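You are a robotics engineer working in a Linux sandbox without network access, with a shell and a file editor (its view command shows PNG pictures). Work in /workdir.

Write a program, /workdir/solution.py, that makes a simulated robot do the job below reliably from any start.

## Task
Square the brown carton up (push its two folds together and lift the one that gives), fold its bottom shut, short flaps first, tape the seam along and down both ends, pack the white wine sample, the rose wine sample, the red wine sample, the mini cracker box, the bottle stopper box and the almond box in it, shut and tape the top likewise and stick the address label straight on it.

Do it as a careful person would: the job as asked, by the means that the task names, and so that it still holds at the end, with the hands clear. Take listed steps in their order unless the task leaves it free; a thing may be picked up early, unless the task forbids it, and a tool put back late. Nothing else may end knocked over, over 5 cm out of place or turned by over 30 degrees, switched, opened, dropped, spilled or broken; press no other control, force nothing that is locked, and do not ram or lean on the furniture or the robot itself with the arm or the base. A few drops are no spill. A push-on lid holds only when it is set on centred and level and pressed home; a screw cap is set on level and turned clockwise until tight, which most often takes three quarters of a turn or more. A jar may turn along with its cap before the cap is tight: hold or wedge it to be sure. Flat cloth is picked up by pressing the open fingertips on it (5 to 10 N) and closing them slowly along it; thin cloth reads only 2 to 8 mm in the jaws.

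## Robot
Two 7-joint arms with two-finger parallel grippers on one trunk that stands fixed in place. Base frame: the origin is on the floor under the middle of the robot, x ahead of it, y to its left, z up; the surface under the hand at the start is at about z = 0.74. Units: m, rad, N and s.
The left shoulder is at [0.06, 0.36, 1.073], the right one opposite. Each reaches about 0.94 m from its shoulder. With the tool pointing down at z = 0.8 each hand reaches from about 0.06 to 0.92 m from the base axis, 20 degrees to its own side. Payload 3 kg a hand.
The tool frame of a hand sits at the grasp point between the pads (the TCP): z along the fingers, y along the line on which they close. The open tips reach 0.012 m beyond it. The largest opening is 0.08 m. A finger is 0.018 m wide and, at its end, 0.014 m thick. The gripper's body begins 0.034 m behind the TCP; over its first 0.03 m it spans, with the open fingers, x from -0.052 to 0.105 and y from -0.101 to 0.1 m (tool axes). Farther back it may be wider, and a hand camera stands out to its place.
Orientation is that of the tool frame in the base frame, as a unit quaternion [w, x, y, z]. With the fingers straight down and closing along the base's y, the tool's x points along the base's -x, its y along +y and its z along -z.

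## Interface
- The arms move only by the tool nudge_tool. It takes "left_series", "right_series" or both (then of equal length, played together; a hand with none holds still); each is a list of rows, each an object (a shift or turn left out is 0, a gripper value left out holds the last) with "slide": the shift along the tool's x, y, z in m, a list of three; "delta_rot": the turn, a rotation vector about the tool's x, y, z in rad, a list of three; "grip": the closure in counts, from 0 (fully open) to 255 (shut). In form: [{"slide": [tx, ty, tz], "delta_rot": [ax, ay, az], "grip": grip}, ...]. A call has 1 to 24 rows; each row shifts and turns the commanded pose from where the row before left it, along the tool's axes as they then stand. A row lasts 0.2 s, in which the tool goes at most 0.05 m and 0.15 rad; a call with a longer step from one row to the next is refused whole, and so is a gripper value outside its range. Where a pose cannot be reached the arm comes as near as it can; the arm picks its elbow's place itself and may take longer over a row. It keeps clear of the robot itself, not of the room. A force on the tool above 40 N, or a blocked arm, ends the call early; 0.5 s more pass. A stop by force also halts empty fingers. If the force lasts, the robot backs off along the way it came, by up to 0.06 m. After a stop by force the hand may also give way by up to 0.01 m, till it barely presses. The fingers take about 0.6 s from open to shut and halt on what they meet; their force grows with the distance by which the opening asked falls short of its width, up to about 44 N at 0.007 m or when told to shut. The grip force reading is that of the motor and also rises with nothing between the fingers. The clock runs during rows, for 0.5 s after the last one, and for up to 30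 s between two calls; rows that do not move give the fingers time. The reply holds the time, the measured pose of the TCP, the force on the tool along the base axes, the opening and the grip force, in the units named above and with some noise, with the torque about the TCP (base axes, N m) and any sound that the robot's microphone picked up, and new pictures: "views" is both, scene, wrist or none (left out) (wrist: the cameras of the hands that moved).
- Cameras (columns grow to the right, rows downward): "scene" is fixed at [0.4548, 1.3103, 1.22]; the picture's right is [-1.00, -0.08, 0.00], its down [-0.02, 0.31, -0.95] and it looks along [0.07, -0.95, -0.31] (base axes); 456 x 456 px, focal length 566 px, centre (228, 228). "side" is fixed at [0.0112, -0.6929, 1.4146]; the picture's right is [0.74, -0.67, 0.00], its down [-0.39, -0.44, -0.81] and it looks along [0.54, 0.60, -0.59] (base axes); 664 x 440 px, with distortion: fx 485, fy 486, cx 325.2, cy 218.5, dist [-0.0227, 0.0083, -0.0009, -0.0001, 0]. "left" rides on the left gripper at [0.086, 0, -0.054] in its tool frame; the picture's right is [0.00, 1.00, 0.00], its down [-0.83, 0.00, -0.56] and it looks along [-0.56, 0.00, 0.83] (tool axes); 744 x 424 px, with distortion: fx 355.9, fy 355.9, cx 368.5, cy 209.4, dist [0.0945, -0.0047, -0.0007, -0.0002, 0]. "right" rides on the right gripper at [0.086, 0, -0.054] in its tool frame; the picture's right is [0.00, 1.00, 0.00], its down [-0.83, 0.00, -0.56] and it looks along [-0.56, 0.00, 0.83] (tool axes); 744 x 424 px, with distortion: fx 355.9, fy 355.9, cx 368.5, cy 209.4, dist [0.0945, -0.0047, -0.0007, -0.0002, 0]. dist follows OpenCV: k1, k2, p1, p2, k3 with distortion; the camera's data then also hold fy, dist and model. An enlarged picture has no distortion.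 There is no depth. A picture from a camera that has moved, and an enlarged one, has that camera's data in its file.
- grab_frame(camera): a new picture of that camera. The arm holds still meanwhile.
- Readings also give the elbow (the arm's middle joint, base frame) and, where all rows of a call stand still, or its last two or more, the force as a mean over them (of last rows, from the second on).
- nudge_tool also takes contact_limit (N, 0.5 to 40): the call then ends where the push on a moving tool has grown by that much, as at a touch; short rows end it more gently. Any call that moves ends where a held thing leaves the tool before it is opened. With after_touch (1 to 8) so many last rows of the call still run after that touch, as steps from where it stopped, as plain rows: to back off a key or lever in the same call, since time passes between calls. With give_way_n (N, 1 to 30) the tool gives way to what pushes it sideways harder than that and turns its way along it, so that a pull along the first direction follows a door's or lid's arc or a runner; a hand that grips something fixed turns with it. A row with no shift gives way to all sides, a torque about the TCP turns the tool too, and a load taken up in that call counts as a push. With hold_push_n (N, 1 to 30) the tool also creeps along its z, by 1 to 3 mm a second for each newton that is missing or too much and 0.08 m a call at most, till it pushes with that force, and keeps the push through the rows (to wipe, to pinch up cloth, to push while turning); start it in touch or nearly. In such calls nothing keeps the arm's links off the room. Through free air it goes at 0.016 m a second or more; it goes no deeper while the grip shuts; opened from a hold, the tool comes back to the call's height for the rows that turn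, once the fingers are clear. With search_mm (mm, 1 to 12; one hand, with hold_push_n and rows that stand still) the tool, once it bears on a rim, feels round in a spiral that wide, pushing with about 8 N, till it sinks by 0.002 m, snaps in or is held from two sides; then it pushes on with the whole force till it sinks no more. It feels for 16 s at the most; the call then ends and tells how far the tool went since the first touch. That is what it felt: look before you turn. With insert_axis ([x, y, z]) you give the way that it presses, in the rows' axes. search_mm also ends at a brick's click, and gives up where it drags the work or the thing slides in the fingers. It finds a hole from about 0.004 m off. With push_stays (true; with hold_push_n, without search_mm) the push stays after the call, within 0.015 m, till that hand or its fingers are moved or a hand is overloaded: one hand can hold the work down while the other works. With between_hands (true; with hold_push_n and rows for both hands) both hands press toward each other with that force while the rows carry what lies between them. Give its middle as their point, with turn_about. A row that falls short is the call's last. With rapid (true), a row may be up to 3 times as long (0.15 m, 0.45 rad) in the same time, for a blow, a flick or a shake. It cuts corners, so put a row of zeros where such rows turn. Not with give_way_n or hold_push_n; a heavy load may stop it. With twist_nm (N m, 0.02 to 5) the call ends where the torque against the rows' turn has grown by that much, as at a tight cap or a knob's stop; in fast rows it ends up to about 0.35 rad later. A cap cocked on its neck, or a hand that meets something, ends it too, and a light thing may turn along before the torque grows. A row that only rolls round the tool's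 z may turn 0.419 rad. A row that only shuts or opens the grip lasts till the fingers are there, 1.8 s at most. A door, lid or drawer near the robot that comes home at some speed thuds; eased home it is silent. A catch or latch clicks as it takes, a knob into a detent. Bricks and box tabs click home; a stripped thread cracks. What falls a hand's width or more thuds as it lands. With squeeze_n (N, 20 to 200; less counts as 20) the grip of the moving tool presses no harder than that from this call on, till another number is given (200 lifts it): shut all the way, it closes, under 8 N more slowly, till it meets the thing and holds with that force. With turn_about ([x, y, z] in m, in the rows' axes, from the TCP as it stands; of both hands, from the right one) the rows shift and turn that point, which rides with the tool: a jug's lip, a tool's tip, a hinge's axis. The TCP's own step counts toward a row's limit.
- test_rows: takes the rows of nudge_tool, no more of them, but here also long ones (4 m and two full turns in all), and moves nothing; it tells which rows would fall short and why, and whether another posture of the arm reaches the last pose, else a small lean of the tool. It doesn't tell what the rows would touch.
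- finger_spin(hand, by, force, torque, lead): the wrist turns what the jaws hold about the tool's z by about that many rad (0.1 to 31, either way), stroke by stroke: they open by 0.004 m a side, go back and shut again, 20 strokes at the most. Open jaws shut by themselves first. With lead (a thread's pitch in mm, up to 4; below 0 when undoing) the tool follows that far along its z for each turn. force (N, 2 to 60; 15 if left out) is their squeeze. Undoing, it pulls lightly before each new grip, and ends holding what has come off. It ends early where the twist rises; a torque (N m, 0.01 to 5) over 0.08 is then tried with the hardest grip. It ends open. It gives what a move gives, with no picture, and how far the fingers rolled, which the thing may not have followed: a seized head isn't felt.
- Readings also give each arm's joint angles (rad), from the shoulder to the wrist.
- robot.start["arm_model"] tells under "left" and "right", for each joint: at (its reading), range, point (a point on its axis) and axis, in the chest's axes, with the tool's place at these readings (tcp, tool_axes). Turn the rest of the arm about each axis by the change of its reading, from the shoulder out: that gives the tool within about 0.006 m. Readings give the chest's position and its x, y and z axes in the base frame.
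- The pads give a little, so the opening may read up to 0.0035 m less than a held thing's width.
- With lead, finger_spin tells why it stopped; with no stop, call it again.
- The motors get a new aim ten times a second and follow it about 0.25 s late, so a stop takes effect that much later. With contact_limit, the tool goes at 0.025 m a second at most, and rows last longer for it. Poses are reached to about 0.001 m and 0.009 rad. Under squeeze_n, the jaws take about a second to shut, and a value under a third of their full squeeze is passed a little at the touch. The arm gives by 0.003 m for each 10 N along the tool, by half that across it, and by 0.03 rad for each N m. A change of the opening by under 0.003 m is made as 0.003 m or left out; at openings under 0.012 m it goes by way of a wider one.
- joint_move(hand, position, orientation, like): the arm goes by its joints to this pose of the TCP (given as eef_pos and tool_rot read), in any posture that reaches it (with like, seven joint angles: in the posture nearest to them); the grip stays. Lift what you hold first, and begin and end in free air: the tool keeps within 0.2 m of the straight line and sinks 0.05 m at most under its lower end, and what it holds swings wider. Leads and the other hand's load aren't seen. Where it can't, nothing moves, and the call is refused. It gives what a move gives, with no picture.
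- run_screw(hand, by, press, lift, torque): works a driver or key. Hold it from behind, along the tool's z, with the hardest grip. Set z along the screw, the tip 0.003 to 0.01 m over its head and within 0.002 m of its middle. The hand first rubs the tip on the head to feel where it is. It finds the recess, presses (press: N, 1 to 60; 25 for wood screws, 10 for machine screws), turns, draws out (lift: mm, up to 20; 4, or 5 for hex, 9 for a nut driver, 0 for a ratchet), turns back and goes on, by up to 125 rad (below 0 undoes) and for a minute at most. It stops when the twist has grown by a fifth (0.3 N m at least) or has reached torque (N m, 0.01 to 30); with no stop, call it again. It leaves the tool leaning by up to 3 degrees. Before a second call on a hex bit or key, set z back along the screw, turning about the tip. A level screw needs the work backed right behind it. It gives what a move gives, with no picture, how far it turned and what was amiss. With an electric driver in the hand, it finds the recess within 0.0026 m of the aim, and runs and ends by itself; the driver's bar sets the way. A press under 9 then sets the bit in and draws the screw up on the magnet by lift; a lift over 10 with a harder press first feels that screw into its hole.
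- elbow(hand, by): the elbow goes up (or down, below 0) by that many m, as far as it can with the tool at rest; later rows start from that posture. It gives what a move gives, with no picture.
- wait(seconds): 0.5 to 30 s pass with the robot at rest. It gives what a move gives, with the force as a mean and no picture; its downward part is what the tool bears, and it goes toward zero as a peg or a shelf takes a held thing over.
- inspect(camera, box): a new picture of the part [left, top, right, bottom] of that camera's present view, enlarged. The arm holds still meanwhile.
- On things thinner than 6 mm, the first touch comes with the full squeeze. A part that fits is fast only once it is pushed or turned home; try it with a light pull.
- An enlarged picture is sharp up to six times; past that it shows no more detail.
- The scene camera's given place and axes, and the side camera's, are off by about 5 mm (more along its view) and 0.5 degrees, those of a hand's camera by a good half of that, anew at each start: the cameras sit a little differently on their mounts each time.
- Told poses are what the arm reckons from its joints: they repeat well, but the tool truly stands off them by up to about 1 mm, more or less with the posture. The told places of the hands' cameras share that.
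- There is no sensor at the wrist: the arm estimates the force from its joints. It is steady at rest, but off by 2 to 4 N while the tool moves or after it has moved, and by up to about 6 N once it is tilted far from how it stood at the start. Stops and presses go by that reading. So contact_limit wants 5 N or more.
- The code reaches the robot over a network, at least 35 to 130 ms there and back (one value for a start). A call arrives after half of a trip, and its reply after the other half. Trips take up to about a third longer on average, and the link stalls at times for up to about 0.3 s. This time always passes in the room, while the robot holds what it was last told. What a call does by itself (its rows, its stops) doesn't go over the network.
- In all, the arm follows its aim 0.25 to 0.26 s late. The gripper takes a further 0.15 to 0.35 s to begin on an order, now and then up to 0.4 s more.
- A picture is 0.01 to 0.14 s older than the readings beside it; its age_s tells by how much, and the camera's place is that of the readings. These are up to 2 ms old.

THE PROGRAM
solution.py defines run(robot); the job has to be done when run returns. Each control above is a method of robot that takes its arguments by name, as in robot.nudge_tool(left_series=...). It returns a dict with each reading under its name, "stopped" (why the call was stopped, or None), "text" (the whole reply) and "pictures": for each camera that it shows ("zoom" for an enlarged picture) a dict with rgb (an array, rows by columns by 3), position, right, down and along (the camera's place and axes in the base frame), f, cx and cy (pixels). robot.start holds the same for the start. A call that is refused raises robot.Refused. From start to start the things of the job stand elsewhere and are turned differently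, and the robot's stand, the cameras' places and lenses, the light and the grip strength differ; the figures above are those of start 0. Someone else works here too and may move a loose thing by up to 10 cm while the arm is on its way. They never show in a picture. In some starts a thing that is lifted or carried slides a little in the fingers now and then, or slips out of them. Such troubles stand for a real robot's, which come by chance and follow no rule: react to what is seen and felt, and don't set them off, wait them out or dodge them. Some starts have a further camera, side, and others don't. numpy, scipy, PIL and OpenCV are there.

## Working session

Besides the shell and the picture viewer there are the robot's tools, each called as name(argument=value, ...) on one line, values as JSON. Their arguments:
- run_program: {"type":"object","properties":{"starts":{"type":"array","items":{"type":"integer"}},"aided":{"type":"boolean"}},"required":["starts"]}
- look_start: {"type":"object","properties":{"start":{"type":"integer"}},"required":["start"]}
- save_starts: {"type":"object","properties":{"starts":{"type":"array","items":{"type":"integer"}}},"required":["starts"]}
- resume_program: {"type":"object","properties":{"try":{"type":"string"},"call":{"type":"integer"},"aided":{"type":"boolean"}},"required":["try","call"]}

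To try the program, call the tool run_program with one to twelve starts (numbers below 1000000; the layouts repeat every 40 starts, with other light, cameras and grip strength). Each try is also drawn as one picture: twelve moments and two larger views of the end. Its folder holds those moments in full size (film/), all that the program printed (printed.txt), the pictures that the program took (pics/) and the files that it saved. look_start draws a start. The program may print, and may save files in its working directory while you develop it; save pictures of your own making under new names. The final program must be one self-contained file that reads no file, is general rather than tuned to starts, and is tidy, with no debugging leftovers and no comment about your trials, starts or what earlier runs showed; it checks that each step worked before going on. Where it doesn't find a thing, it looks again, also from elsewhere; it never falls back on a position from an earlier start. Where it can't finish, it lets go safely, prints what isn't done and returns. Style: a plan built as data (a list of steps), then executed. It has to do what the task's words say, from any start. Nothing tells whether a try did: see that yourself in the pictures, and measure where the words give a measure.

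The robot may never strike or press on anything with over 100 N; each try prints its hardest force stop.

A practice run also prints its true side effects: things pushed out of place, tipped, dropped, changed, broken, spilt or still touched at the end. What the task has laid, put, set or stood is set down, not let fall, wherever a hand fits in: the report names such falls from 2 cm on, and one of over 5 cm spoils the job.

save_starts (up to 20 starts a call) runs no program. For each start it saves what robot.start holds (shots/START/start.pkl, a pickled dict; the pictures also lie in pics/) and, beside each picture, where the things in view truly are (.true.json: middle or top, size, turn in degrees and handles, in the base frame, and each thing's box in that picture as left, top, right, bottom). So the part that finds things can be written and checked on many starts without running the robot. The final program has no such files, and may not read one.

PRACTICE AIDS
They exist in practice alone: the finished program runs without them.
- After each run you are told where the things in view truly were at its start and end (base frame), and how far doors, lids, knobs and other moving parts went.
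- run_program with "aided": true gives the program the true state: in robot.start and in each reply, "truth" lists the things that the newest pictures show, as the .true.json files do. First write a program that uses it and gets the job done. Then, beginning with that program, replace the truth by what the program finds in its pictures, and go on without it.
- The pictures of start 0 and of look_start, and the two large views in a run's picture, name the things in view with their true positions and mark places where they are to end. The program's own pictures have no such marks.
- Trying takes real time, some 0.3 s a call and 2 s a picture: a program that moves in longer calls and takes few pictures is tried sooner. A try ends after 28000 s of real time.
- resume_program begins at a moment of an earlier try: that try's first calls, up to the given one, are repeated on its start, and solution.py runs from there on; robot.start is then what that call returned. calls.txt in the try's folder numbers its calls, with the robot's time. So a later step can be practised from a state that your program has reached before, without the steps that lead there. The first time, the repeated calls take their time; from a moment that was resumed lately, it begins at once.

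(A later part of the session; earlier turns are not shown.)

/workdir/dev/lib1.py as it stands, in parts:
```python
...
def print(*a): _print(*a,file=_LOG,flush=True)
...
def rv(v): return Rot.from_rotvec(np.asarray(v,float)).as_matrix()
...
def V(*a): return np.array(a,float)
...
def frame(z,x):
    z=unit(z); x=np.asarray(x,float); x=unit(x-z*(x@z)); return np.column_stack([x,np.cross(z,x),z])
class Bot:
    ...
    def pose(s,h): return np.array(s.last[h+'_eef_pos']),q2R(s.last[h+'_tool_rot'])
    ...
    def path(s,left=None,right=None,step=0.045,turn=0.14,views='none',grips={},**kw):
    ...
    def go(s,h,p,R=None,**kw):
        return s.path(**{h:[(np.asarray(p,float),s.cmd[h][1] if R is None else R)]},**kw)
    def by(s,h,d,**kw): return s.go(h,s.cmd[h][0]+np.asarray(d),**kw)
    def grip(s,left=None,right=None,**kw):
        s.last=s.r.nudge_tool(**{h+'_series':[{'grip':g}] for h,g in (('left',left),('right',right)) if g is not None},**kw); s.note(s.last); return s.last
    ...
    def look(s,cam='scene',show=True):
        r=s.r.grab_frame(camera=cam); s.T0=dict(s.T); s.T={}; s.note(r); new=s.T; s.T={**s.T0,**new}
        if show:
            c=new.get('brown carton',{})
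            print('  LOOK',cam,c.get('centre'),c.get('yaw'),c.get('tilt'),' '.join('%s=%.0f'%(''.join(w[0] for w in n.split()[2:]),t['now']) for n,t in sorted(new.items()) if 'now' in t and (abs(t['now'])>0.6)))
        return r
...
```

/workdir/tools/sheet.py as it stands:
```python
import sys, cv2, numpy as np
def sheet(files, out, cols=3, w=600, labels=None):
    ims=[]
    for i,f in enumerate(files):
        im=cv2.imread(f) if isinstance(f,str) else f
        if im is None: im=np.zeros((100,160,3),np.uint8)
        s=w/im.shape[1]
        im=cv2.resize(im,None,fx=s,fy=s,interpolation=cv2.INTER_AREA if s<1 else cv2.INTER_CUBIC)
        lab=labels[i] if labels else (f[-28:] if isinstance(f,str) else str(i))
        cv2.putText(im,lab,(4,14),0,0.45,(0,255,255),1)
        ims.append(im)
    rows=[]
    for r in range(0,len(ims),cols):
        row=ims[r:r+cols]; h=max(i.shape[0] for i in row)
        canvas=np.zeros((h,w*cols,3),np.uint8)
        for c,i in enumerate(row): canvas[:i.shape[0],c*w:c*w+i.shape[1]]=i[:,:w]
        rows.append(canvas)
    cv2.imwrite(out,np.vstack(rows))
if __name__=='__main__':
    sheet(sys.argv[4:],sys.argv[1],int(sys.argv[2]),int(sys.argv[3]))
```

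run_program(starts=[7], aided=true)

```text
start 7: the program ran to its end; ended at 15 s after 15 calls; force stops 0; side effects: none; picture: runs/013_start7/film.png
truly, at the start (base frame, m): brown carton middle [0.593, 0.024, 0.742], turned -100.0 degrees; white wine sample middle [0.623, 0.329, 0.758], turned -35.0 degrees; brown carton inside top [0.549, 0.032, 0.828], turned -100.0 degrees; rose wine sample middle [0.821, -0.024, 0.758], turned 86.0 degrees; red wine sample middle [0.719, 0.226, 0.758], turned 1.0 degrees; mini cracker box middle [0.539, 0.413, 0.757], turned 88.0 degrees; bottle stopper box middle [0.423, 0.128, 0.756], turned 70.0 degrees; almond box middle [0.734, 0.352, 0.755], turned 167.0 degrees; address label middle [0.539, -0.576, 0.815], turned -90.0 degrees; brown carton back wall middle [0.563, -0.143, 0.752], turned to 178.0 degrees (shut 90.0, open 0.0); brown carton right wall middle [0.557, -0.178, 0.745], turned to 2.0 degrees (shut 90.0, open 0.0); brown carton back bottom flap middle [0.471, -0.126, 0.752], turned to 0.0 degrees (shut 90.0, open 0.0); brown carton right bottom flap middle [0.468, -0.161, 0.745], turned to -0.0 degrees (shut 90.0, open 0.0); brown carton back top flap middle [0.655, -0.16, 0.752], turned to 0.0 degrees (shut 90.0, open 0.0); brown carton right top flap middle [0.645, -0.193, 0.745], turned to -0.0 degrees (shut 90.0, open 0.0); brown carton left bottom flap middle [0.511, 0.075, 0.749], turned to 0.0 degrees (shut 90.0, open 0.0)
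truly, at the end (base frame, m): brown carton middle [0.593, 0.024, 0.742], turned -100.0 degrees; white wine sample middle [0.623, 0.329, 0.758], turned -35.0 degrees; brown carton inside top [0.549, 0.032, 0.828], turned -100.0 degrees; rose wine sample middle [0.821, -0.024, 0.758], turned 86.0 degrees; red wine sample middle [0.719, 0.226, 0.758], turned 1.0 degrees; mini cracker box middle [0.539, 0.413, 0.757], turned 88.0 degrees; bottle stopper box middle [0.423, 0.128, 0.756], turned 70.0 degrees; almond box middle [0.734, 0.352, 0.755], turned 167.0 degrees; address label middle [0.539, -0.576, 0.815], turned -90.0 degrees; brown carton right top flap middle [0.645, -0.193, 0.745], turned to -0.0 degrees (shut 90.0, open 0.0); brown carton back top flap middle [0.655, -0.16, 0.752], turned to 0.0 degrees (shut 90.0, open 0.0); brown carton right wall middle [0.557, -0.178, 0.745], turned to 2.0 degrees (shut 90.0, open 0.0); red tape gun middle [0.57, -0.406, 0.769], turned -3.0 degrees; brown carton back wall middle [0.563, -0.143, 0.752], turned to 178.0 degrees (shut 90.0, open 0.0); brown carton right bottom flap middle [0.468, -0.161, 0.745], turned to -0.0 degrees (shut 90.0, open 0.0); brown carton back bottom flap middle [0.471, -0.126, 0.752], turned to 0.0 degrees (shut 90.0, open 0.0)
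truly, parts that move: brown carton back wall turns from 90 (shut) to 0 (open) degrees: 178 at the start, 178 to 178 on the way, 178 at the end; brown carton right wall turns from 90 (shut) to 0 (open) degrees: 2 at the start, 2 to 2 on the way, 2 at the end; brown carton back bottom flap turns from 90 (shut) to 0 (open) degrees: 0 at the start, 0 to 0 on the way, 0 at the end; brown carton right bottom flap turns from 90 (shut) to 0 (open) degrees: -0 at the start, -0 to -0 on the way, -0 at the end; brown carton back top flap turns from 90 (shut) to 0 (open) degrees: 0 at the start, 0 to 0 on the way, 0 at the end; brown carton right top flap turns from 90 (shut) to 0 (open) degrees: -0 at the start, -0 to -0 on the way, -0 at the end; brown carton left bottom flap turns from 90 (shut) to 0 (open) degrees: 0 at the start, 0 to 0 on the way, 0 at the end; brown carton front bottom flap turns from 90 (shut) to 0 (open) degrees: 0 at the start, 0 to 0 on the way, 0 at the end
```

```bash
cd /workdir; R=$(ls -d runs/*|tail -1); cat $R/log.txt | cut -c1-220; python3 tools/sheet.py view/a.png 2 744 $(ls $R/pics/*.png | grep -v /000)
```

```text
 2.5 r [ 0.6113 -0.407   0.9763] err [0.3 1.2 0.2] 0.005 F [1.2, 2.4, -1.3] w 0.08  
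  LOOK right [0.593, 0.024, 0.742] -100.0 0 bw=178 rw=2
{'name': 'red tape gun', 'centre': [0.57, -0.406, 0.769], 'size': [0.307, 0.125, 0.058], 'yaw': -3.0, 'tilt': 0, 'foot_top_z': [0.74, 0.798], 'handles': [[0.476, -0.419, 0.769]]}
 5.1 r [ 0.7333 -0.4135  0.882 ] err [-7.6  1.5  5.9] 0.003 F [0.0, 0.4, 0.2] w 0.08  
  LOOK right [0.593, 0.024, 0.742] -100.0 0 bw=178 rw=2
{'name': 'red tape gun', 'centre': [0.57, -0.406, 0.769], 'size': [0.307, 0.125, 0.058], 'yaw': -3.0, 'tilt': 0, 'foot_top_z': [0.74, 0.798], 'handles': [[0.476, -0.419, 0.769]]}
 7.3 r [ 0.5231 -0.4035  0.8821] err [-8.1  0.5  6. ] 0.002 F [1.6, 2.2, -1.0] w 0.08  
  LOOK right [0.593, 0.024, 0.742] -100.0 0 bw=178 rw=2
{'name': 'red tape gun', 'centre': [0.57, -0.406, 0.769], 'size': [0.307, 0.125, 0.058], 'yaw': -3.0, 'tilt': 0, 'foot_top_z': [0.74, 0.798], 'handles': [[0.476, -0.419, 0.769]]}
 8.6 r [ 0.6028 -0.4075  0.9818] err [-8.2  0.7  5.7] 0.001 F [-1.0, 0.9, -1.4] w 0.08  
 10.9 r [ 0.6258 -0.555   0.8917] err [-7.6  0.7  5.8] 0.002 F [1.0, 1.1, -0.1] w 0.08  
  LOOK right [0.593, 0.024, 0.742] -100.0 0 lw=2 rw=2
 13.1 r [ 0.6042 -0.4088  0.9814] err [-6.8 -0.6  5.3] 0.006 F [0.4, 0.5, -0.9] w 0.08  
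 15.2 r [ 0.6414 -0.2629  0.8913] err [-7.2  0.9  5.4] 0.005 F [0.0, 4.1, 0.9] w 0.08  
  LOOK right [0.593, 0.024, 0.742] -100.0 0 bw=178 rw=2
```

View /workdir/view/a.png

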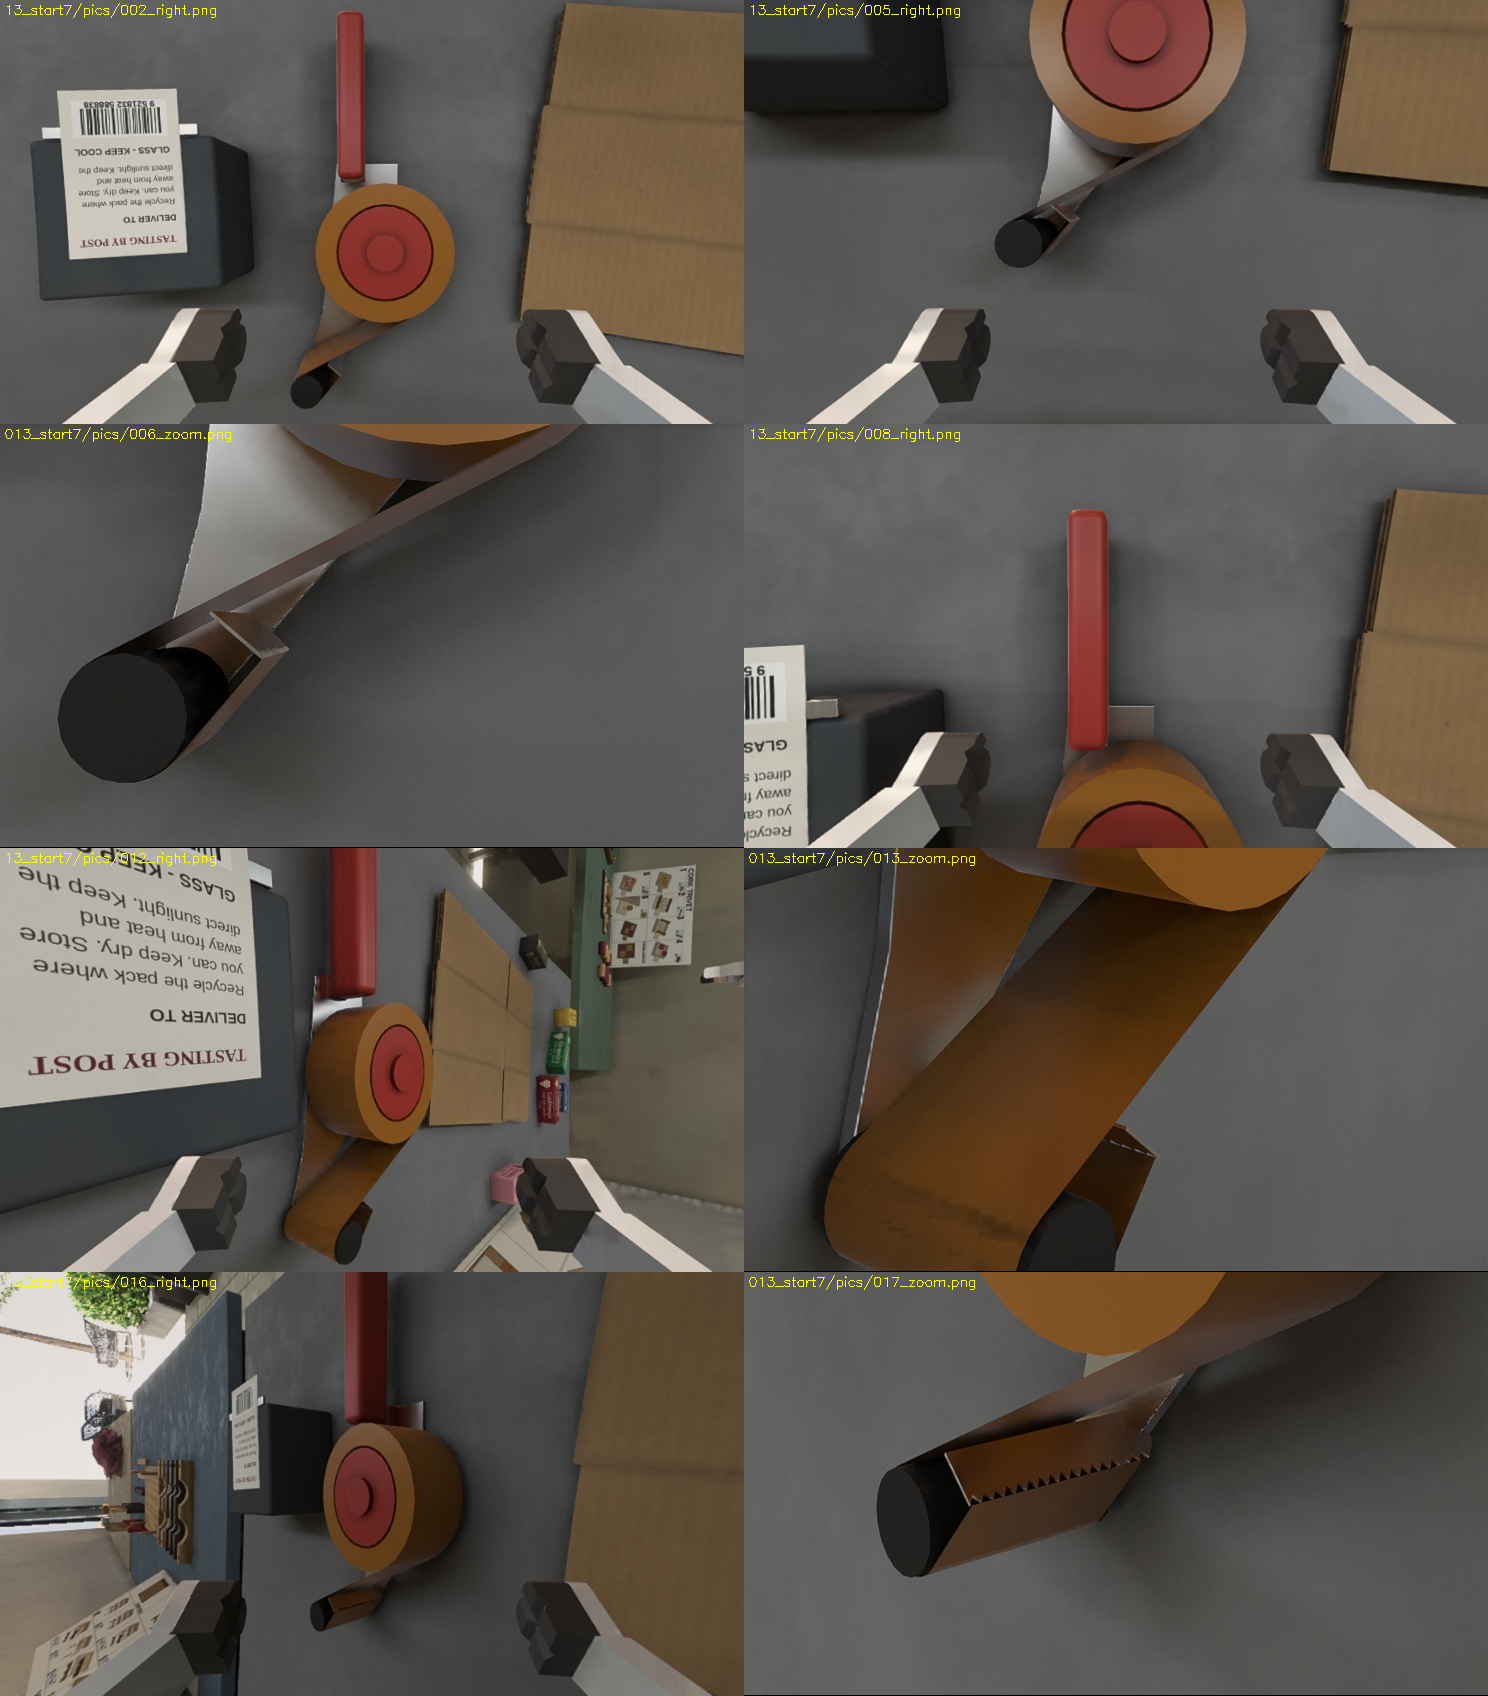

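```bash
cd /workdir; cat > tools/tri.py <<'EOF'
import json,numpy as np,cv2
np.set_printoptions(precision=4,suppress=True,linewidth=200)
def cam(f):
    c=json.load(open(f[:-4]+'.json' if f.endswith('png') else f+'.json'))
    return {k:(np.array(v) if isinstance(v,list) else v) for k,v in c.items()}
def ray(c,u,v):
    K=np.array([[c['f'],0,c['cx']],[0,c.get('fy',c['f']),c['cy']],[0,0,1]])
    x,y=cv2.undistortPoints(np.array([[[u,v]]],float),K,np.array(c.get('dist',np.zeros(5)),float))[0,0]
    d=c['along']+x*c['right']+y*c['down']; return c['position'],d/np.linalg.norm(d)
def onz(c,u,v,z):
    p,d=ray(c,u,v); return p+d*(z-p[2])/d[2]
def tri(obs):
    A=np.zeros((3,3)); b=np.zeros(3)
    for c,u,v in obs:
        p,d=ray(c,u,v); M=np.eye(3)-np.outer(d,d); A+=M; b+=M@p
    return np.linalg.solve(A,b)
EOF
python3 - <<'EOF'
import sys; sys.path.insert(0,'tools'); from tri import *
R='runs/013_start7/pics/'
c2,c5,c6,c8,c12,c16,c17=[cam(R+n) for n in ('002_right','005_right','006_zoom','008_right','012_right','016_right','017_zoom')]
a=np.radians(-3); G=np.array([0.57,-0.406,0.769]); M=np.array([[np.cos(a),np.sin(a),0],[-np.sin(a),np.cos(a),0],[0,0,1]])
g=lambda P:M@(P-G)
print('roller top',g(tri([(c2,306,392),(c5,1015-744,247),(c12,349,1243-848),(c16,318,1616-1272)])))
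print('hub',g(tri([(c2,385,253),(c5,1138-744,31),(c12,406,1073-848),(c16,356,1497-1272)])))
z=0.793
for n,c,u,v in [('roller c',c6,122,718-424),('roller l',c6,58,718-424),('roller r',c6,186,718-424),('blade tip',c6,262,656-424),('blade root',c6,211,613-424),('roll l',c2,316,253),('roll r',c2,454,253),('roll t',c2,385,183),('roll b',c2,385,322),('core l',c2,337,253),('core r',c2,433,253)]:
    print(n,g(onz(c,u,v,z)))
print('blade tip',g(tri([(c6,262,656-424),(c17,970-744,1504-1272)])),'root',g(tri([(c6,211,613-424),(c17,946-744,1455-1272)])))
print('handle end',g(tri([(c2,350,12),(c8,1087-744,510-424)])),g(tri([(c2,351,177),(c8,1087-744,748-424)])))
for n,c,u,v in [('h l',c8,1067-744,630-424),('h r',c8,1108-744,630-424),('h end',c8,1087-744,510-424),('h front',c8,1087-744,750-424)]:
    print(n,g(onz(c,u,v,0.780)))
print('h side',g(tri([(c12,375,990-848),(c8,1071-744,744-424)])))
p,d=ray(c12,332,900-848); t=(-0.029-g(p)[1])/(M@d)[1]; print('h low',g(p+t*d))
p,d=ray(c12,376,900-848); t=(-0.009-g(p)[1])/(M@d)[1]; print('h top',g(p+t*d))
EOF
```

```text
roller top [ 0.1403 -0.0468  0.025 ]
hub [0.035  0.0142 0.0298]
roller c [ 0.1401 -0.0466  0.024 ]
roller l [ 0.1401 -0.0586  0.024 ]
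roller r [ 0.14   -0.0346  0.024 ]
blade tip [ 0.1284 -0.0204  0.024 ]
blade root [ 0.1204 -0.0299  0.024 ]
roll l [ 0.0352 -0.0402  0.024 ]
roll r [0.0351 0.0667 0.024 ]
roll t [-0.0192  0.0135  0.024 ]
roll b [0.0883 0.0133 0.024 ]
core l [ 0.0352 -0.0239  0.024 ]
core r [0.0351 0.0506 0.024 ]
blade tip [ 0.1281 -0.0207  0.0229] root [ 0.1201 -0.0303  0.0229]
handle end [-0.1548 -0.014   0.0106] [-0.025  -0.0139  0.0112]
h l [-0.0895 -0.0252  0.011 ]
h r [-0.0895 -0.0027  0.011 ]
h end [-0.1547 -0.014   0.011 ]
h front [-0.0239 -0.0142  0.011 ]
h side [-0.0282 -0.0198  0.0256]
h low [-0.0919 -0.029  -0.0051]
h top [-0.092 -0.009  0.02 ]
```

```bash
cd /workdir
cat tools/kin.py
```

```text
import numpy as np, pickle, math
from scipy.spatial.transform import Rotation as Rot
np.set_printoptions(precision=3,suppress=True,linewidth=200)
def rv(v):
    v=np.asarray(v,float); a=math.sqrt(v@v)
    if a<1e-12: return np.eye(3)
    x,y,z=v/a; K=np.array([[0,-z,y],[z,0,-x],[-y,x,0]]); return np.eye(3)+math.sin(a)*K+(1-math.cos(a))*K@K
def logR(R): return Rot.from_matrix(R).as_rotvec()
def unit(v): v=np.asarray(v,float); return v/np.linalg.norm(v)
def frame(z,x):
    z=unit(z); x=np.asarray(x,float); x=unit(x-z*(x@z)); return np.column_stack([x,np.cross(z,x),z])
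def V(*a): return np.array(a,float)
D=math.radians; Z=V(0,0,1)
class Arm:
    def __init__(s,st,h):
        m=st['arm_model'][h]; o=np.array(st['chest position'])
        s.at=np.array(m['at']); s.lim=np.array(m['range']); s.pt=np.array(m['point'])+o; s.ax=np.array(m['axis']); s.ax/=np.linalg.norm(s.ax,axis=1)[:,None]
        s.tcp=np.array(m['tcp'])+o; s.R=np.array(m['tool_axes']).T
    def fk(s,q):
        R=np.eye(3); t=np.zeros(3); P=[];A=[]
        for i in range(7):
            p=R@s.pt[i]+t; a=R@s.ax[i]; P.append(p);A.append(a)
            Q=rv(a*(q[i]-s.at[i])); R=Q@R; t=Q@(t-p)+p
        return R@s.tcp+t,R@s.R,np.array(P),np.array(A)
    def ik(s,p,R,q,n=40,avoid=0.3):
        q=np.array(q,float); mid=s.lim.mean(1); half=(s.lim[:,1]-s.lim[:,0])/2
        for k in range(n):
            pp,RR,P,A=s.fk(q); e=np.r_[p-pp,0.3*logR(R@RR.T)]
            J=np.vstack([np.cross(A,pp-P).T,0.3*A.T]); Ji=J.T@np.linalg.inv(J@J.T+1e-4*np.eye(6))
            m=half-abs(q-mid); g=-np.sign(q-mid)*np.maximum(0,0.5-m)*avoid
            dq=Ji@e+(np.eye(7)-Ji@J)@g
            dq*=min(1,0.3/max(1e-9,abs(dq).max())); q=np.clip(q+dq,s.lim[:,0],s.lim[:,1])
            if abs(dq).max()<1e-3: break
        pp,RR,P,A=s.fk(q); return q,np.linalg.norm(np.r_[p-pp,0.3*logR(R@RR.T)])
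    def track(s,way,q):
        out=[]
        for p1,R1 in way:
            p,R,_,_=s.fk(q); w=logR(R.T@R1); k=int(max(np.linalg.norm(p1-p)/0.05,np.linalg.norm(w)/0.15))+1
            for j in range(1,k+1): q,e=s.ik(p+(p1-p)*j/k,R@rv(w*j/k),q,8 if j<k else 30)
            out.append((q,e,float(np.minimum(q-s.lim[:,0],s.lim[:,1]-q).min())))
        return out
st=pickle.load(open('/workdir/shots/0/start.pkl','rb')); ARM={h:Arm(st,h) for h in ('left','right')}
def show(h,way,q=None):
    a=ARM[h]; r=a.track(way,a.at if q is None else q)
    for q,e,m in r: print(h[0],q,'e%.3f m%.2f'%(e,m),'elb',a.fk(q)[2][3],'wr',a.fk(q)[2][5])
    return r[-1][0]
```

```bash
cd /workdir; cat > dev/e6.py <<'EOF'
def square(b):
    c=b.T['brown carton']; a=D(c['yaw']); X=V(math.cos(a),math.sin(a),0); Y=np.cross(Z,X); C=V(*c['centre'][:2],0.74)
    b.grip(100,100); b.quiet=True
    FL=C-0.12*X; FR=C+0.29*X
    def RH(t,cam): return frame(-Z*math.cos(D(t))+X*math.sin(D(t)),cam*(X*math.cos(D(t))+Z*math.sin(D(t))))
    RL=RH(8,-1); RR=RH(5,1)
    b.path(left=[(FL-0.025*X+0.15*Z,RL)],right=[(FR+0.018*X+0.15*Z,RR)])
    b.path(left=[(FL-0.025*X+0.05*Z,RL)],right=[(FR+0.018*X+0.05*Z,RR)])
    b.path(left=[(FL-0.015*X+0.013*Z,RL)],right=[(FR+0.018*X+0.014*Z,RR)],step=0.004)
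    b.by('right',-0.04*X,contact_limit=8,step=0.002)
    b.by('right',-0.008*X+0.006*Z,step=0.002); b.look('right')
    for i in range(8):
        if b.T['brown carton back wall']['now']<177.5: break
        b.by('right',-0.003*X,step=0.002); b.look('right')
    p0=b.pose('right')[0]; t0=3
    u=lambda t: X*math.cos(D(t))+Z*math.sin(D(t))
    b.path(right=[(p0+0.17*(u(t)-u(t0))-X*0.008*(1-t/34),RR) for t in np.linspace(3,32,10)[1:]])
    b.look('scene'); b.quiet=False
    c=b.T['brown carton']; C=V(*c['centre'][:2],0.74); FL=C-0.12*X+0.003*Z; PV=C+0.12*X+0.003*Z
    def right(t,pre=0.004):
        R=RH(np.interp(t,[32,70],[5,40]),1); F=PV+(0.17-pre)*u(t)+0.002*Z
        return (F+0.0095*R[:,0]+np.interp(t,[32,60],[-0.004,0.002])*R[:,2],R)
    pl=b.cmd['left'][0]
    def left(t): return (pl-X*np.interp(t,[32,70],[0.003,0.007])+Z*np.interp(t,[32,70],[0,0.002]),RH(np.interp(t,[32,70],[8,22]),-1))
    ts=np.linspace(32,80,22)[1:]
    b.path(right=[right(t) for t in ts],left=[left(t) for t in ts])
    b.by('left',-0.01*X+0.02*Z);b.go('left',V(0.45,0.5,1.0)); b.look('side')
    b.path(right=[right(t,np.interp(t,[100,125],[0.004,0])) for t in np.linspace(80,146,20)]); b.look('side')
    b.path(right=[right(t,0) for t in np.linspace(146,80,20)]); b.by('right',0.05*X+0.05*Z); b.look('side')
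def run(robot):
    b=Bot(robot); square(b)
    c=b.T['brown carton']; a=D(c['yaw']); X=V(math.cos(a),math.sin(a),0); Y=np.cross(Z,X); C=V(*c['centre'][:2],0.74)
    th=D(b.T['brown carton right wall']['now'])
    H=C+0.17*(X*math.cos(th)+Z*math.sin(th))+0.002*Z-0.05*Y   # hinge of the back bottom flap
    b.grip(right=100)
    def RP(t): return frame(Y*math.cos(D(t))-Z*math.sin(D(t)),X)
    b.go('right',H-0.1*Y+0.12*Z,RP(60)); b.go('right',H-0.13*Y+0.015*Z,RP(15)); b.go('right',H-0.065*Y,RP(15)); b.look('right')
    b.grip(right=255); b.look('side')
    E=C+0.137*Y   # pivot edge on the table
    def tip(t,extra): 
        Q=rv(-X*D(t)); return E+Q@(H-E),Q@rv(-X*D(extra))
    way=[]
    for t in np.linspace(0,90,13)[1:]:
        h,Q=tip(t,0); h=h-Y*0.2*t/90; way.append((h-0.065*Q@Y,Q@RP(15)))
    b.path(right=way[:4]); b.look('side'); b.path(right=way[4:8]); b.look('side'); b.path(right=way[8:]); b.look('side')
    b.by('right',0.07*Z); b.look('side'); b.by('right',-0.07*Z); b.look('side')
EOF
cat dev/lib1.py dev/e6.py > solution.py
```

```text
(no output)
```

run_program(starts=[7], aided=true)

```text
start 7: the program ran to its end; ended at 50 s after 39 calls; force stops 1, the hardest at 149 N; side effects: none; picture: runs/014_start7/film.png
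truly, at the start (base frame, m): brown carton middle [0.593, 0.024, 0.742], turned -100.0 degrees; white wine sample middle [0.623, 0.329, 0.758], turned -35.0 degrees; brown carton inside top [0.549, 0.032, 0.828], turned -100.0 degrees; rose wine sample middle [0.821, -0.024, 0.758], turned 86.0 degrees; red wine sample middle [0.719, 0.226, 0.758], turned 1.0 degrees; mini cracker box middle [0.539, 0.413, 0.757], turned 88.0 degrees; bottle stopper box middle [0.423, 0.128, 0.756], turned 70.0 degrees; almond box middle [0.734, 0.352, 0.755], turned 167.0 degrees; address label middle [0.539, -0.576, 0.815], turned -90.0 degrees; brown carton back wall middle [0.563, -0.143, 0.752], turned to 178.0 degrees (shut 90.0, open 0.0); brown carton right wall middle [0.557, -0.178, 0.745], turned to 2.0 degrees (shut 90.0, open 0.0); brown carton back bottom flap middle [0.471, -0.126, 0.752], turned to 0.0 degrees (shut 90.0, open 0.0); brown carton right bottom flap middle [0.468, -0.161, 0.745], turned to -0.0 degrees (shut 90.0, open 0.0); brown carton back top flap middle [0.655, -0.16, 0.752], turned to 0.0 degrees (shut 90.0, open 0.0); brown carton right top flap middle [0.645, -0.193, 0.745], turned to -0.0 degrees (shut 90.0, open 0.0); brown carton left bottom flap middle [0.511, 0.075, 0.749], turned to 0.0 degrees (shut 90.0, open 0.0)
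truly, at the end (base frame, m): brown carton middle [0.599, 0.095, 0.742], turned -99.0 degrees; white wine sample middle [0.624, 0.333, 0.758], turned -34.0 degrees; brown carton inside top [0.555, 0.102, 0.828], turned -99.0 degrees; rose wine sample middle [0.821, -0.024, 0.758], turned 86.0 degrees; red wine sample middle [0.719, 0.226, 0.758], turned 1.0 degrees; mini cracker box middle [0.539, 0.413, 0.757], turned 88.0 degrees; bottle stopper box middle [0.423, 0.128, 0.756], turned 70.0 degrees; almond box middle [0.734, 0.352, 0.755], turned 167.0 degrees; address label middle [0.539, -0.576, 0.815], turned -90.0 degrees; brown carton back wall middle [0.574, -0.066, 0.796], turned to 162.7 degrees (shut 90.0, open 0.0); brown carton back bottom flap middle [0.481, -0.051, 0.796], turned to 0.1 degrees (shut 90.0, open 0.0); brown carton back top flap middle [0.666, -0.08, 0.796], turned to 0.1 degrees (shut 90.0, open 0.0); brown carton right wall middle [0.567, -0.105, 0.767], turned to 17.3 degrees (shut 90.0, open 0.0); brown carton right bottom flap middle [0.479, -0.09, 0.767], turned to -0.0 degrees (shut 90.0, open 0.0); brown carton right top flap middle [0.656, -0.119, 0.767], turned to -0.0 degrees (shut 90.0, open 0.0); brown carton left wall middle [0.606, 0.134, 0.771], turned to 17.3 degrees (shut 90.0, open 0.0)
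truly, parts that move: brown carton back wall turns from 90 (shut) to 0 (open) degrees: 178 at the start, 100.3 to 178 on the way, 162.7 at the end; brown carton right wall turns from 90 (shut) to 0 (open) degrees: 2 at the start, 2 to 79.7 on the way, 17.3 at the end; brown carton back bottom flap turns from 90 (shut) to 0 (open) degrees: 0 at the start, 0 to 0.1 on the way, 0.1 at the end; brown carton right bottom flap turns from 90 (shut) to 0 (open) degrees: -0 at the start, -0 to -0 on the way, -0 at the end; brown carton back top flap turns from 90 (shut) to 0 (open) degrees: 0 at the start, 0 to 0.1 on the way, 0.1 at the end; brown carton right top flap turns from 90 (shut) to 0 (open) degrees: -0 at the start, -0 to -0 on the way, -0 at the end; brown carton left bottom flap turns from 90 (shut) to 0 (open) degrees: 0 at the start, 0 to 0 on the way, 0 at the end; brown carton left wall turns from 90 (shut) to 0 (open) degrees: 2 at the start, 2 to 79.7 on the way, 17.3 at the end
```

```bash
cd /workdir; R=$(ls -d runs/*|tail -1); tail -n +5 $R/log.txt | cut -c1-200; python3 tools/sheet.py view/a.png 4 400 $(ls $R/pics/*side.png | tail -n +2)
```

```text
  LOOK scene [0.595, 0.036, 0.742] -100.0 0 bw=147 lw=33 rw=33
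 22.4 l [0.6201 0.174  0.7571] err [ 2.4 10.2  2.1] 0.015 F [0.8, 12.1, 0.2] w 0.049  
 22.4 r [ 0.5686 -0.1219  0.9189] err [ 0.9 -2.9  5.8] 0.009 F [-1.8, -9.6, 14.5] w 0.049  
 23.2 l [0.619  0.1766 0.7757] err [-0.4  2.9  0.7] 0.003 F [0.1, 0.0, -1.5] w 0.049  
 25.8 l [0.4494 0.5007 1.0015] err [-0.6  0.7  1.5] 0.005 F [-0.9, -2.1, -0.9] w 0.049  
  LOOK side [0.599, 0.095, 0.742] -99.0 0 bw=163 rw=17
 30.5 r [0.5967 0.0478 0.8445] err [-0.4 -0.4 -0.1] 0.006 F [-2.0, 1.5, 2.5] w 0.049  
  LOOK side [0.599, 0.095, 0.742] -99.0 0 bw=163 lw=17
 35.2 r [ 0.5678 -0.119   0.9173] err [0.3 0.7 0.3] 0.006 F [-0.9, 2.1, 1.3] w 0.049  
 36.2 r [ 0.5591 -0.169   0.9667] err [ 0.2 -0.1 -0.3] 0.006 F [-0.8, 1.6, 0.4] w 0.049  
  LOOK side [0.599, 0.095, 0.742] -99.0 0 bw=163 rw=17
 39.0 r [ 0.4251 -0.0409  0.9124] err [-0.4  0.9 -0.2] 0.003 F [0.5, 0.5, 1.8] w 0.049  
 41.0 r [ 0.3955 -0.0366  0.8077] err [-0.3  0.6  0.1] 0.003 F [-0.9, -1.8, 5.0] w 0.049  
 42.0 r [ 0.4163 -0.04    0.8019] err [-43.7   7.3   9.3] 0.009 F [-2.6, -0.5, 6.0] w 0.049   row 2 (right hand):  passed its limit at 149 N (the readin
  LOOK right [0.599, 0.095, 0.742] -99.0 0 bw=163 rw=17
  LOOK side [0.599, 0.095, 0.742] -99.0 0 bw=163 rw=17
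 44.9 r [ 0.4539 -0.0468  0.9125] err [ 0.4 -0.5  1. ] 0.003 F [-1.3, -1.1, 1.7] w 0.0  
  LOOK side [0.599, 0.095, 0.742] -99.0 0 bw=163 rw=17
 46.6 r [ 0.4973 -0.0532  0.9851] err [-0.4  0.1  0.6] 0.003 F [1.6, -0.2, 0.4] w 0.0  
  LOOK side [0.599, 0.095, 0.742] -99.0 0 bw=163 rw=17
 48.1 r [ 0.5618 -0.0633  0.994 ] err [-1.5  0.4  2. ] 0.006 F [-0.2, 0.4, -1.5] w 0.0  
  LOOK side [0.599, 0.095, 0.742] -99.0 0 bw=163 lw=17 rw=17
 49.2 r [ 0.5625 -0.0643  1.063 ] err [-0.8 -0.6  1. ] 0.006 F [0.7, 0.9, -0.9] w 0.0  
  LOOK side [0.599, 0.095, 0.742] -99.0 0 bw=163 lw=17 rw=17
 50.2 r [ 0.5625 -0.064   0.9929] err [-0.8 -0.3  0.9] 0.004 F [0.2, -1.0, -0.8] w 0.0  
  LOOK side [0.599, 0.095, 0.742] -99.0 0 bw=163 lw=17 rw=17
```

View /workdir/view/a.png

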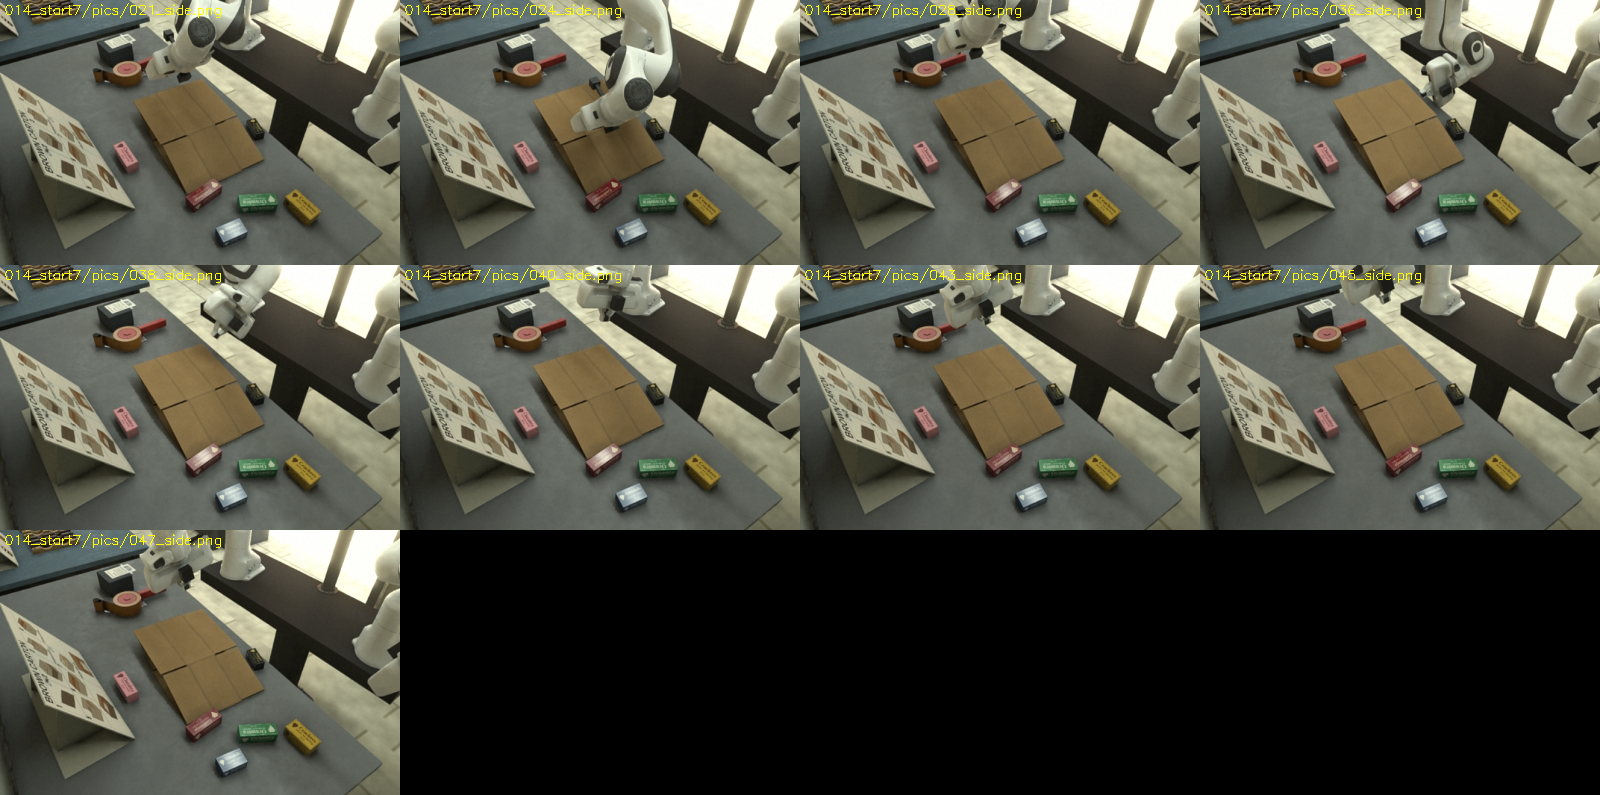

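```bash
cd /workdir
python3 - <<'EOF'
s=open('dev/e6.py').read()
s=s.replace("R=RH(np.interp(t,[32,70],[5,40]),1)","R=RH(np.interp(t,[32,70,95,130],[5,40,45,62]),1)")
s=s.replace("ts=np.linspace(32,80,22)[1:]","ts=np.linspace(32,89,24)[1:]")
s=s.replace("""    b.path(right=[right(t,np.interp(t,[100,125],[0.004,0])) for t in np.linspace(80,146,20)]); b.look('side')
    b.path(right=[right(t,0) for t in np.linspace(146,80,20)]); b.by('right',0.05*X+0.05*Z); b.look('side')
""","""    c=b.T['brown carton']; C=V(*c['centre'][:2],0.74); PV=C+0.12*X+0.003*Z; t0=b.T['brown carton right wall']['now']; assert t0>85
    b.path(right=[right(t,np.interp(t,[100,125],[0.004,0])) for t in np.linspace(t0,146,16)]); b.look('side')
    b.path(right=[right(t,np.interp(t,[100,130],[-0.004,0])) for t in np.linspace(146,85,20)]); b.by('right',0.05*X+0.05*Z); b.look('side')
    assert b.T['brown carton right wall']['now']>70
""")
open('dev/e6.py','w').write(s)
EOF
cat dev/lib1.py dev/e6.py > solution.py
```

```text
(no output)
```

run_program(starts=[7], aided=true)

```text
start 7: the program ran to its end; ended at 48 s after 39 calls; force stops 1, the hardest at 40 N; side effects: parcel back bottom is still touched; picture: runs/015_start7/film.png
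truly, at the start (base frame, m): brown carton middle [0.593, 0.024, 0.742], turned -100.0 degrees; white wine sample middle [0.623, 0.329, 0.758], turned -35.0 degrees; brown carton inside top [0.549, 0.032, 0.828], turned -100.0 degrees; rose wine sample middle [0.821, -0.024, 0.758], turned 86.0 degrees; red wine sample middle [0.719, 0.226, 0.758], turned 1.0 degrees; mini cracker box middle [0.539, 0.413, 0.757], turned 88.0 degrees; bottle stopper box middle [0.423, 0.128, 0.756], turned 70.0 degrees; almond box middle [0.734, 0.352, 0.755], turned 167.0 degrees; address label middle [0.539, -0.576, 0.815], turned -90.0 degrees; brown carton back wall middle [0.563, -0.143, 0.752], turned to 178.0 degrees (shut 90.0, open 0.0); brown carton right wall middle [0.557, -0.178, 0.745], turned to 2.0 degrees (shut 90.0, open 0.0); brown carton back bottom flap middle [0.471, -0.126, 0.752], turned to 0.0 degrees (shut 90.0, open 0.0); brown carton right bottom flap middle [0.468, -0.161, 0.745], turned to -0.0 degrees (shut 90.0, open 0.0); brown carton back top flap middle [0.655, -0.16, 0.752], turned to 0.0 degrees (shut 90.0, open 0.0); brown carton right top flap middle [0.645, -0.193, 0.745], turned to -0.0 degrees (shut 90.0, open 0.0); brown carton left bottom flap middle [0.511, 0.075, 0.749], turned to 0.0 degrees (shut 90.0, open 0.0)
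truly, at the end (base frame, m): brown carton middle [0.506, 0.025, 0.902], turned -100.0 degrees; white wine sample middle [0.624, 0.333, 0.758], turned -34.0 degrees; brown carton inside top [0.597, 0.009, 0.932], turned -100.0 degrees; rose wine sample middle [0.821, -0.024, 0.758], turned 86.0 degrees; red wine sample middle [0.719, 0.226, 0.758], turned 1.0 degrees; mini cracker box middle [0.539, 0.413, 0.757], turned 88.0 degrees; bottle stopper box middle [0.423, 0.128, 0.756], turned 70.0 degrees; almond box middle [0.734, 0.352, 0.755], turned 167.0 degrees; address label middle [0.539, -0.576, 0.815], turned -90.0 degrees; brown carton left bottom flap middle [0.62, 0.106, 0.977], turned to 0.0 degrees (shut 90.0, open 0.0); brown carton back bottom flap middle [0.677, -0.051, 0.967], turned to -1.6 degrees (shut 90.0, open 0.0); brown carton left wall middle [0.606, 0.108, 0.888], turned to 74.6 degrees (shut 90.0, open 0.0); brown carton back wall middle [0.661, -0.048, 0.874], turned to 105.4 degrees (shut 90.0, open 0.0); brown carton front bottom flap middle [0.522, 0.023, 0.994], turned to 1.0 degrees (shut 90.0, open 0.0); brown carton right bottom flap middle [0.575, -0.134, 0.977], turned to -0.5 degrees (shut 90.0, open 0.0); brown carton left top flap middle [0.591, 0.112, 0.799], turned to -1.0 degrees (shut 90.0, open 0.0)
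truly, parts that move: brown carton back wall turns from 90 (shut) to 0 (open) degrees: 178 at the start, 45 to 178 on the way, 105.4 at the end; brown carton right wall turns from 90 (shut) to 0 (open) degrees: 2 at the start, 2 to 135 on the way, 81.3 at the end; brown carton back bottom flap turns from 90 (shut) to 0 (open) degrees: 0 at the start, -19.6 to 10.4 on the way, -1.6 at the end; brown carton right bottom flap turns from 90 (shut) to 0 (open) degrees: -0 at the start, -0.5 to -0 on the way, -0.5 at the end; brown carton back top flap turns from 90 (shut) to 0 (open) degrees: 0 at the start, 0 to 0 on the way, 0 at the end; brown carton right top flap turns from 90 (shut) to 0 (open) degrees: -0 at the start, -0 to -0 on the way, -0 at the end; brown carton left bottom flap turns from 90 (shut) to 0 (open) degrees: 0 at the start, 0 to 0 on the way, 0 at the end; brown carton left wall turns from 90 (shut) to 0 (open) degrees: 2 at the start, 2 to 99.3 on the way, 74.6 at the end
```

```bash
cd /workdir; R=$(ls -d runs/*|tail -1); tail -n +6 $R/log.txt | cut -c1-200; python3 tools/sheet.py view/a.png 4 400 $(ls $R/pics/*side.png | tail -n +2)
```

```text
 22.5 l [0.6187 0.1679 0.7551] err [1.  4.1 0.1] 0.012 F [1.2, 5.2, -1.5] w 0.049  
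 22.5 r [ 0.5726 -0.094   0.922 ] err [1.4 0.1 5.9] 0.002 F [-0.7, -0.7, 13.3] w 0.049  
 23.3 l [0.6195 0.1749 0.7762] err [0.1 1.2 1.2] 0.005 F [-0.2, -0.4, -1.7] w 0.049  
 25.9 l [0.4515 0.501  1.0016] err [1.5 1.  1.6] 0.003 F [-0.7, -2.2, -1.1] w 0.049  
  LOOK side [0.589, 0.008, 0.742] -100.0 0 bw=81 rw=99
 29.4 r [0.5933 0.0034 0.8858] err [  1.7 -19.1  38.3] 0.049 F [-1.7, -6.3, 29.3] w 0.049 [0.845, 1.332, -0.155, 0.508, -0.49, 2.136, -0.731] 
  LOOK side [0.594, 0.01, 0.742] -100.0 0 bw=45 rw=135
 30.7 r [0.5936 0.0041 0.8849] err [ 29.5 137.4 -38.5] 0.276 F [-5.3, -9.2, 33.6] w 0.049 [0.841, 1.367, -0.164, 0.447, -0.483, 2.155, -0.75] 
 32.0 r [ 0.5786 -0.0469  0.9253] err [-6.3 -1.8 -9.6] 0.053 F [-0.4, 2.8, 1.9] w 0.049 [0.878, 0.942, -0.197, 1.134, -0.49, 1.943, -0.675] 
  LOOK side [0.586, -0.006, 0.742] -100.0 0 bw=65 rw=115
 35.2 r [0.4452 0.094  1.0004] err [ -5.6   2.7 -15.4] 0.058 F [0.4, -1.0, 1.4] w 0.049 [1.031, 0.166, -0.07, 2.108, -0.682, 0.808, 0.016] 
 37.2 r [0.4216 0.0969 0.9111] err [0.3 0.4 0.3] 0.007 F [-1.1, 0.4, 4.1] w 0.049  
 38.1 r [0.4857 0.0852 0.8963] err [ 0.4 -0.1  0.5] 0.007 F [-2.4, 0.9, 4.4] w 0.049  
  LOOK right [0.586, -0.006, 0.742] -100.0 0 bw=99 lw=81
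  LOOK side [0.586, -0.006, 0.743] -100.0 2 bbf=10 bw=99 fbf=2 lw=81
 41.9 r [0.5292 0.0768 1.0015] err [-0.4 -0.6  0.6] 0.020 F [-0.1, -1.7, 5.6] w 0.0042  
  LOOK side [0.545, 0.014, 0.788] -100.0 23 bbf=-16 bw=103 fbf=1 lw=77
 43.4 r [0.6118 0.0621 1.0389] err [ 0.8 -1.   2.8] 0.013 F [0.2, -1.8, 3.8] w 0.0051  
  LOOK side [0.54, 0.028, 0.835] -100.0 47 bbf=-20 bw=108 fbf=1 lw=72
 45.2 r [0.6977 0.0466 1.0161] err [ 7.7 -2.6 24.1] 0.072 F [-0.8, 0.7, -2.6] w 0.0035 [0.496, 0.958, 0.08, 0.716, 0.075, 1.602, -0.85]  row 4 (right hand):  passed its limit at 40 N (the reading
  LOOK side [0.515, 0.032, 0.908] -101.0 91 bbf=-10 bw=106 fbf=1 ltf=-1 lw=74
 46.2 r [0.6977 0.0447 1.0432] err [  0.   -1.9 -42.9] 0.004 F [1.6, 0.8, -1.6] w 0.0035  
  LOOK side [0.509, 0.032, 0.952] -101.0 97 bbf=-4 bw=106 fbf=1 ltf=-1 lw=74
 47.5 r [0.6976 0.0441 0.9817] err [-0.1 -0.6  8.5] 0.006 F [2.7, 1.9, 14.7] w 0.0035  
  LOOK side [0.506, 0.025, 0.902] -100.0 100 bbf=-2 bw=105 fbf=1 ltf=-1 lw=75
```

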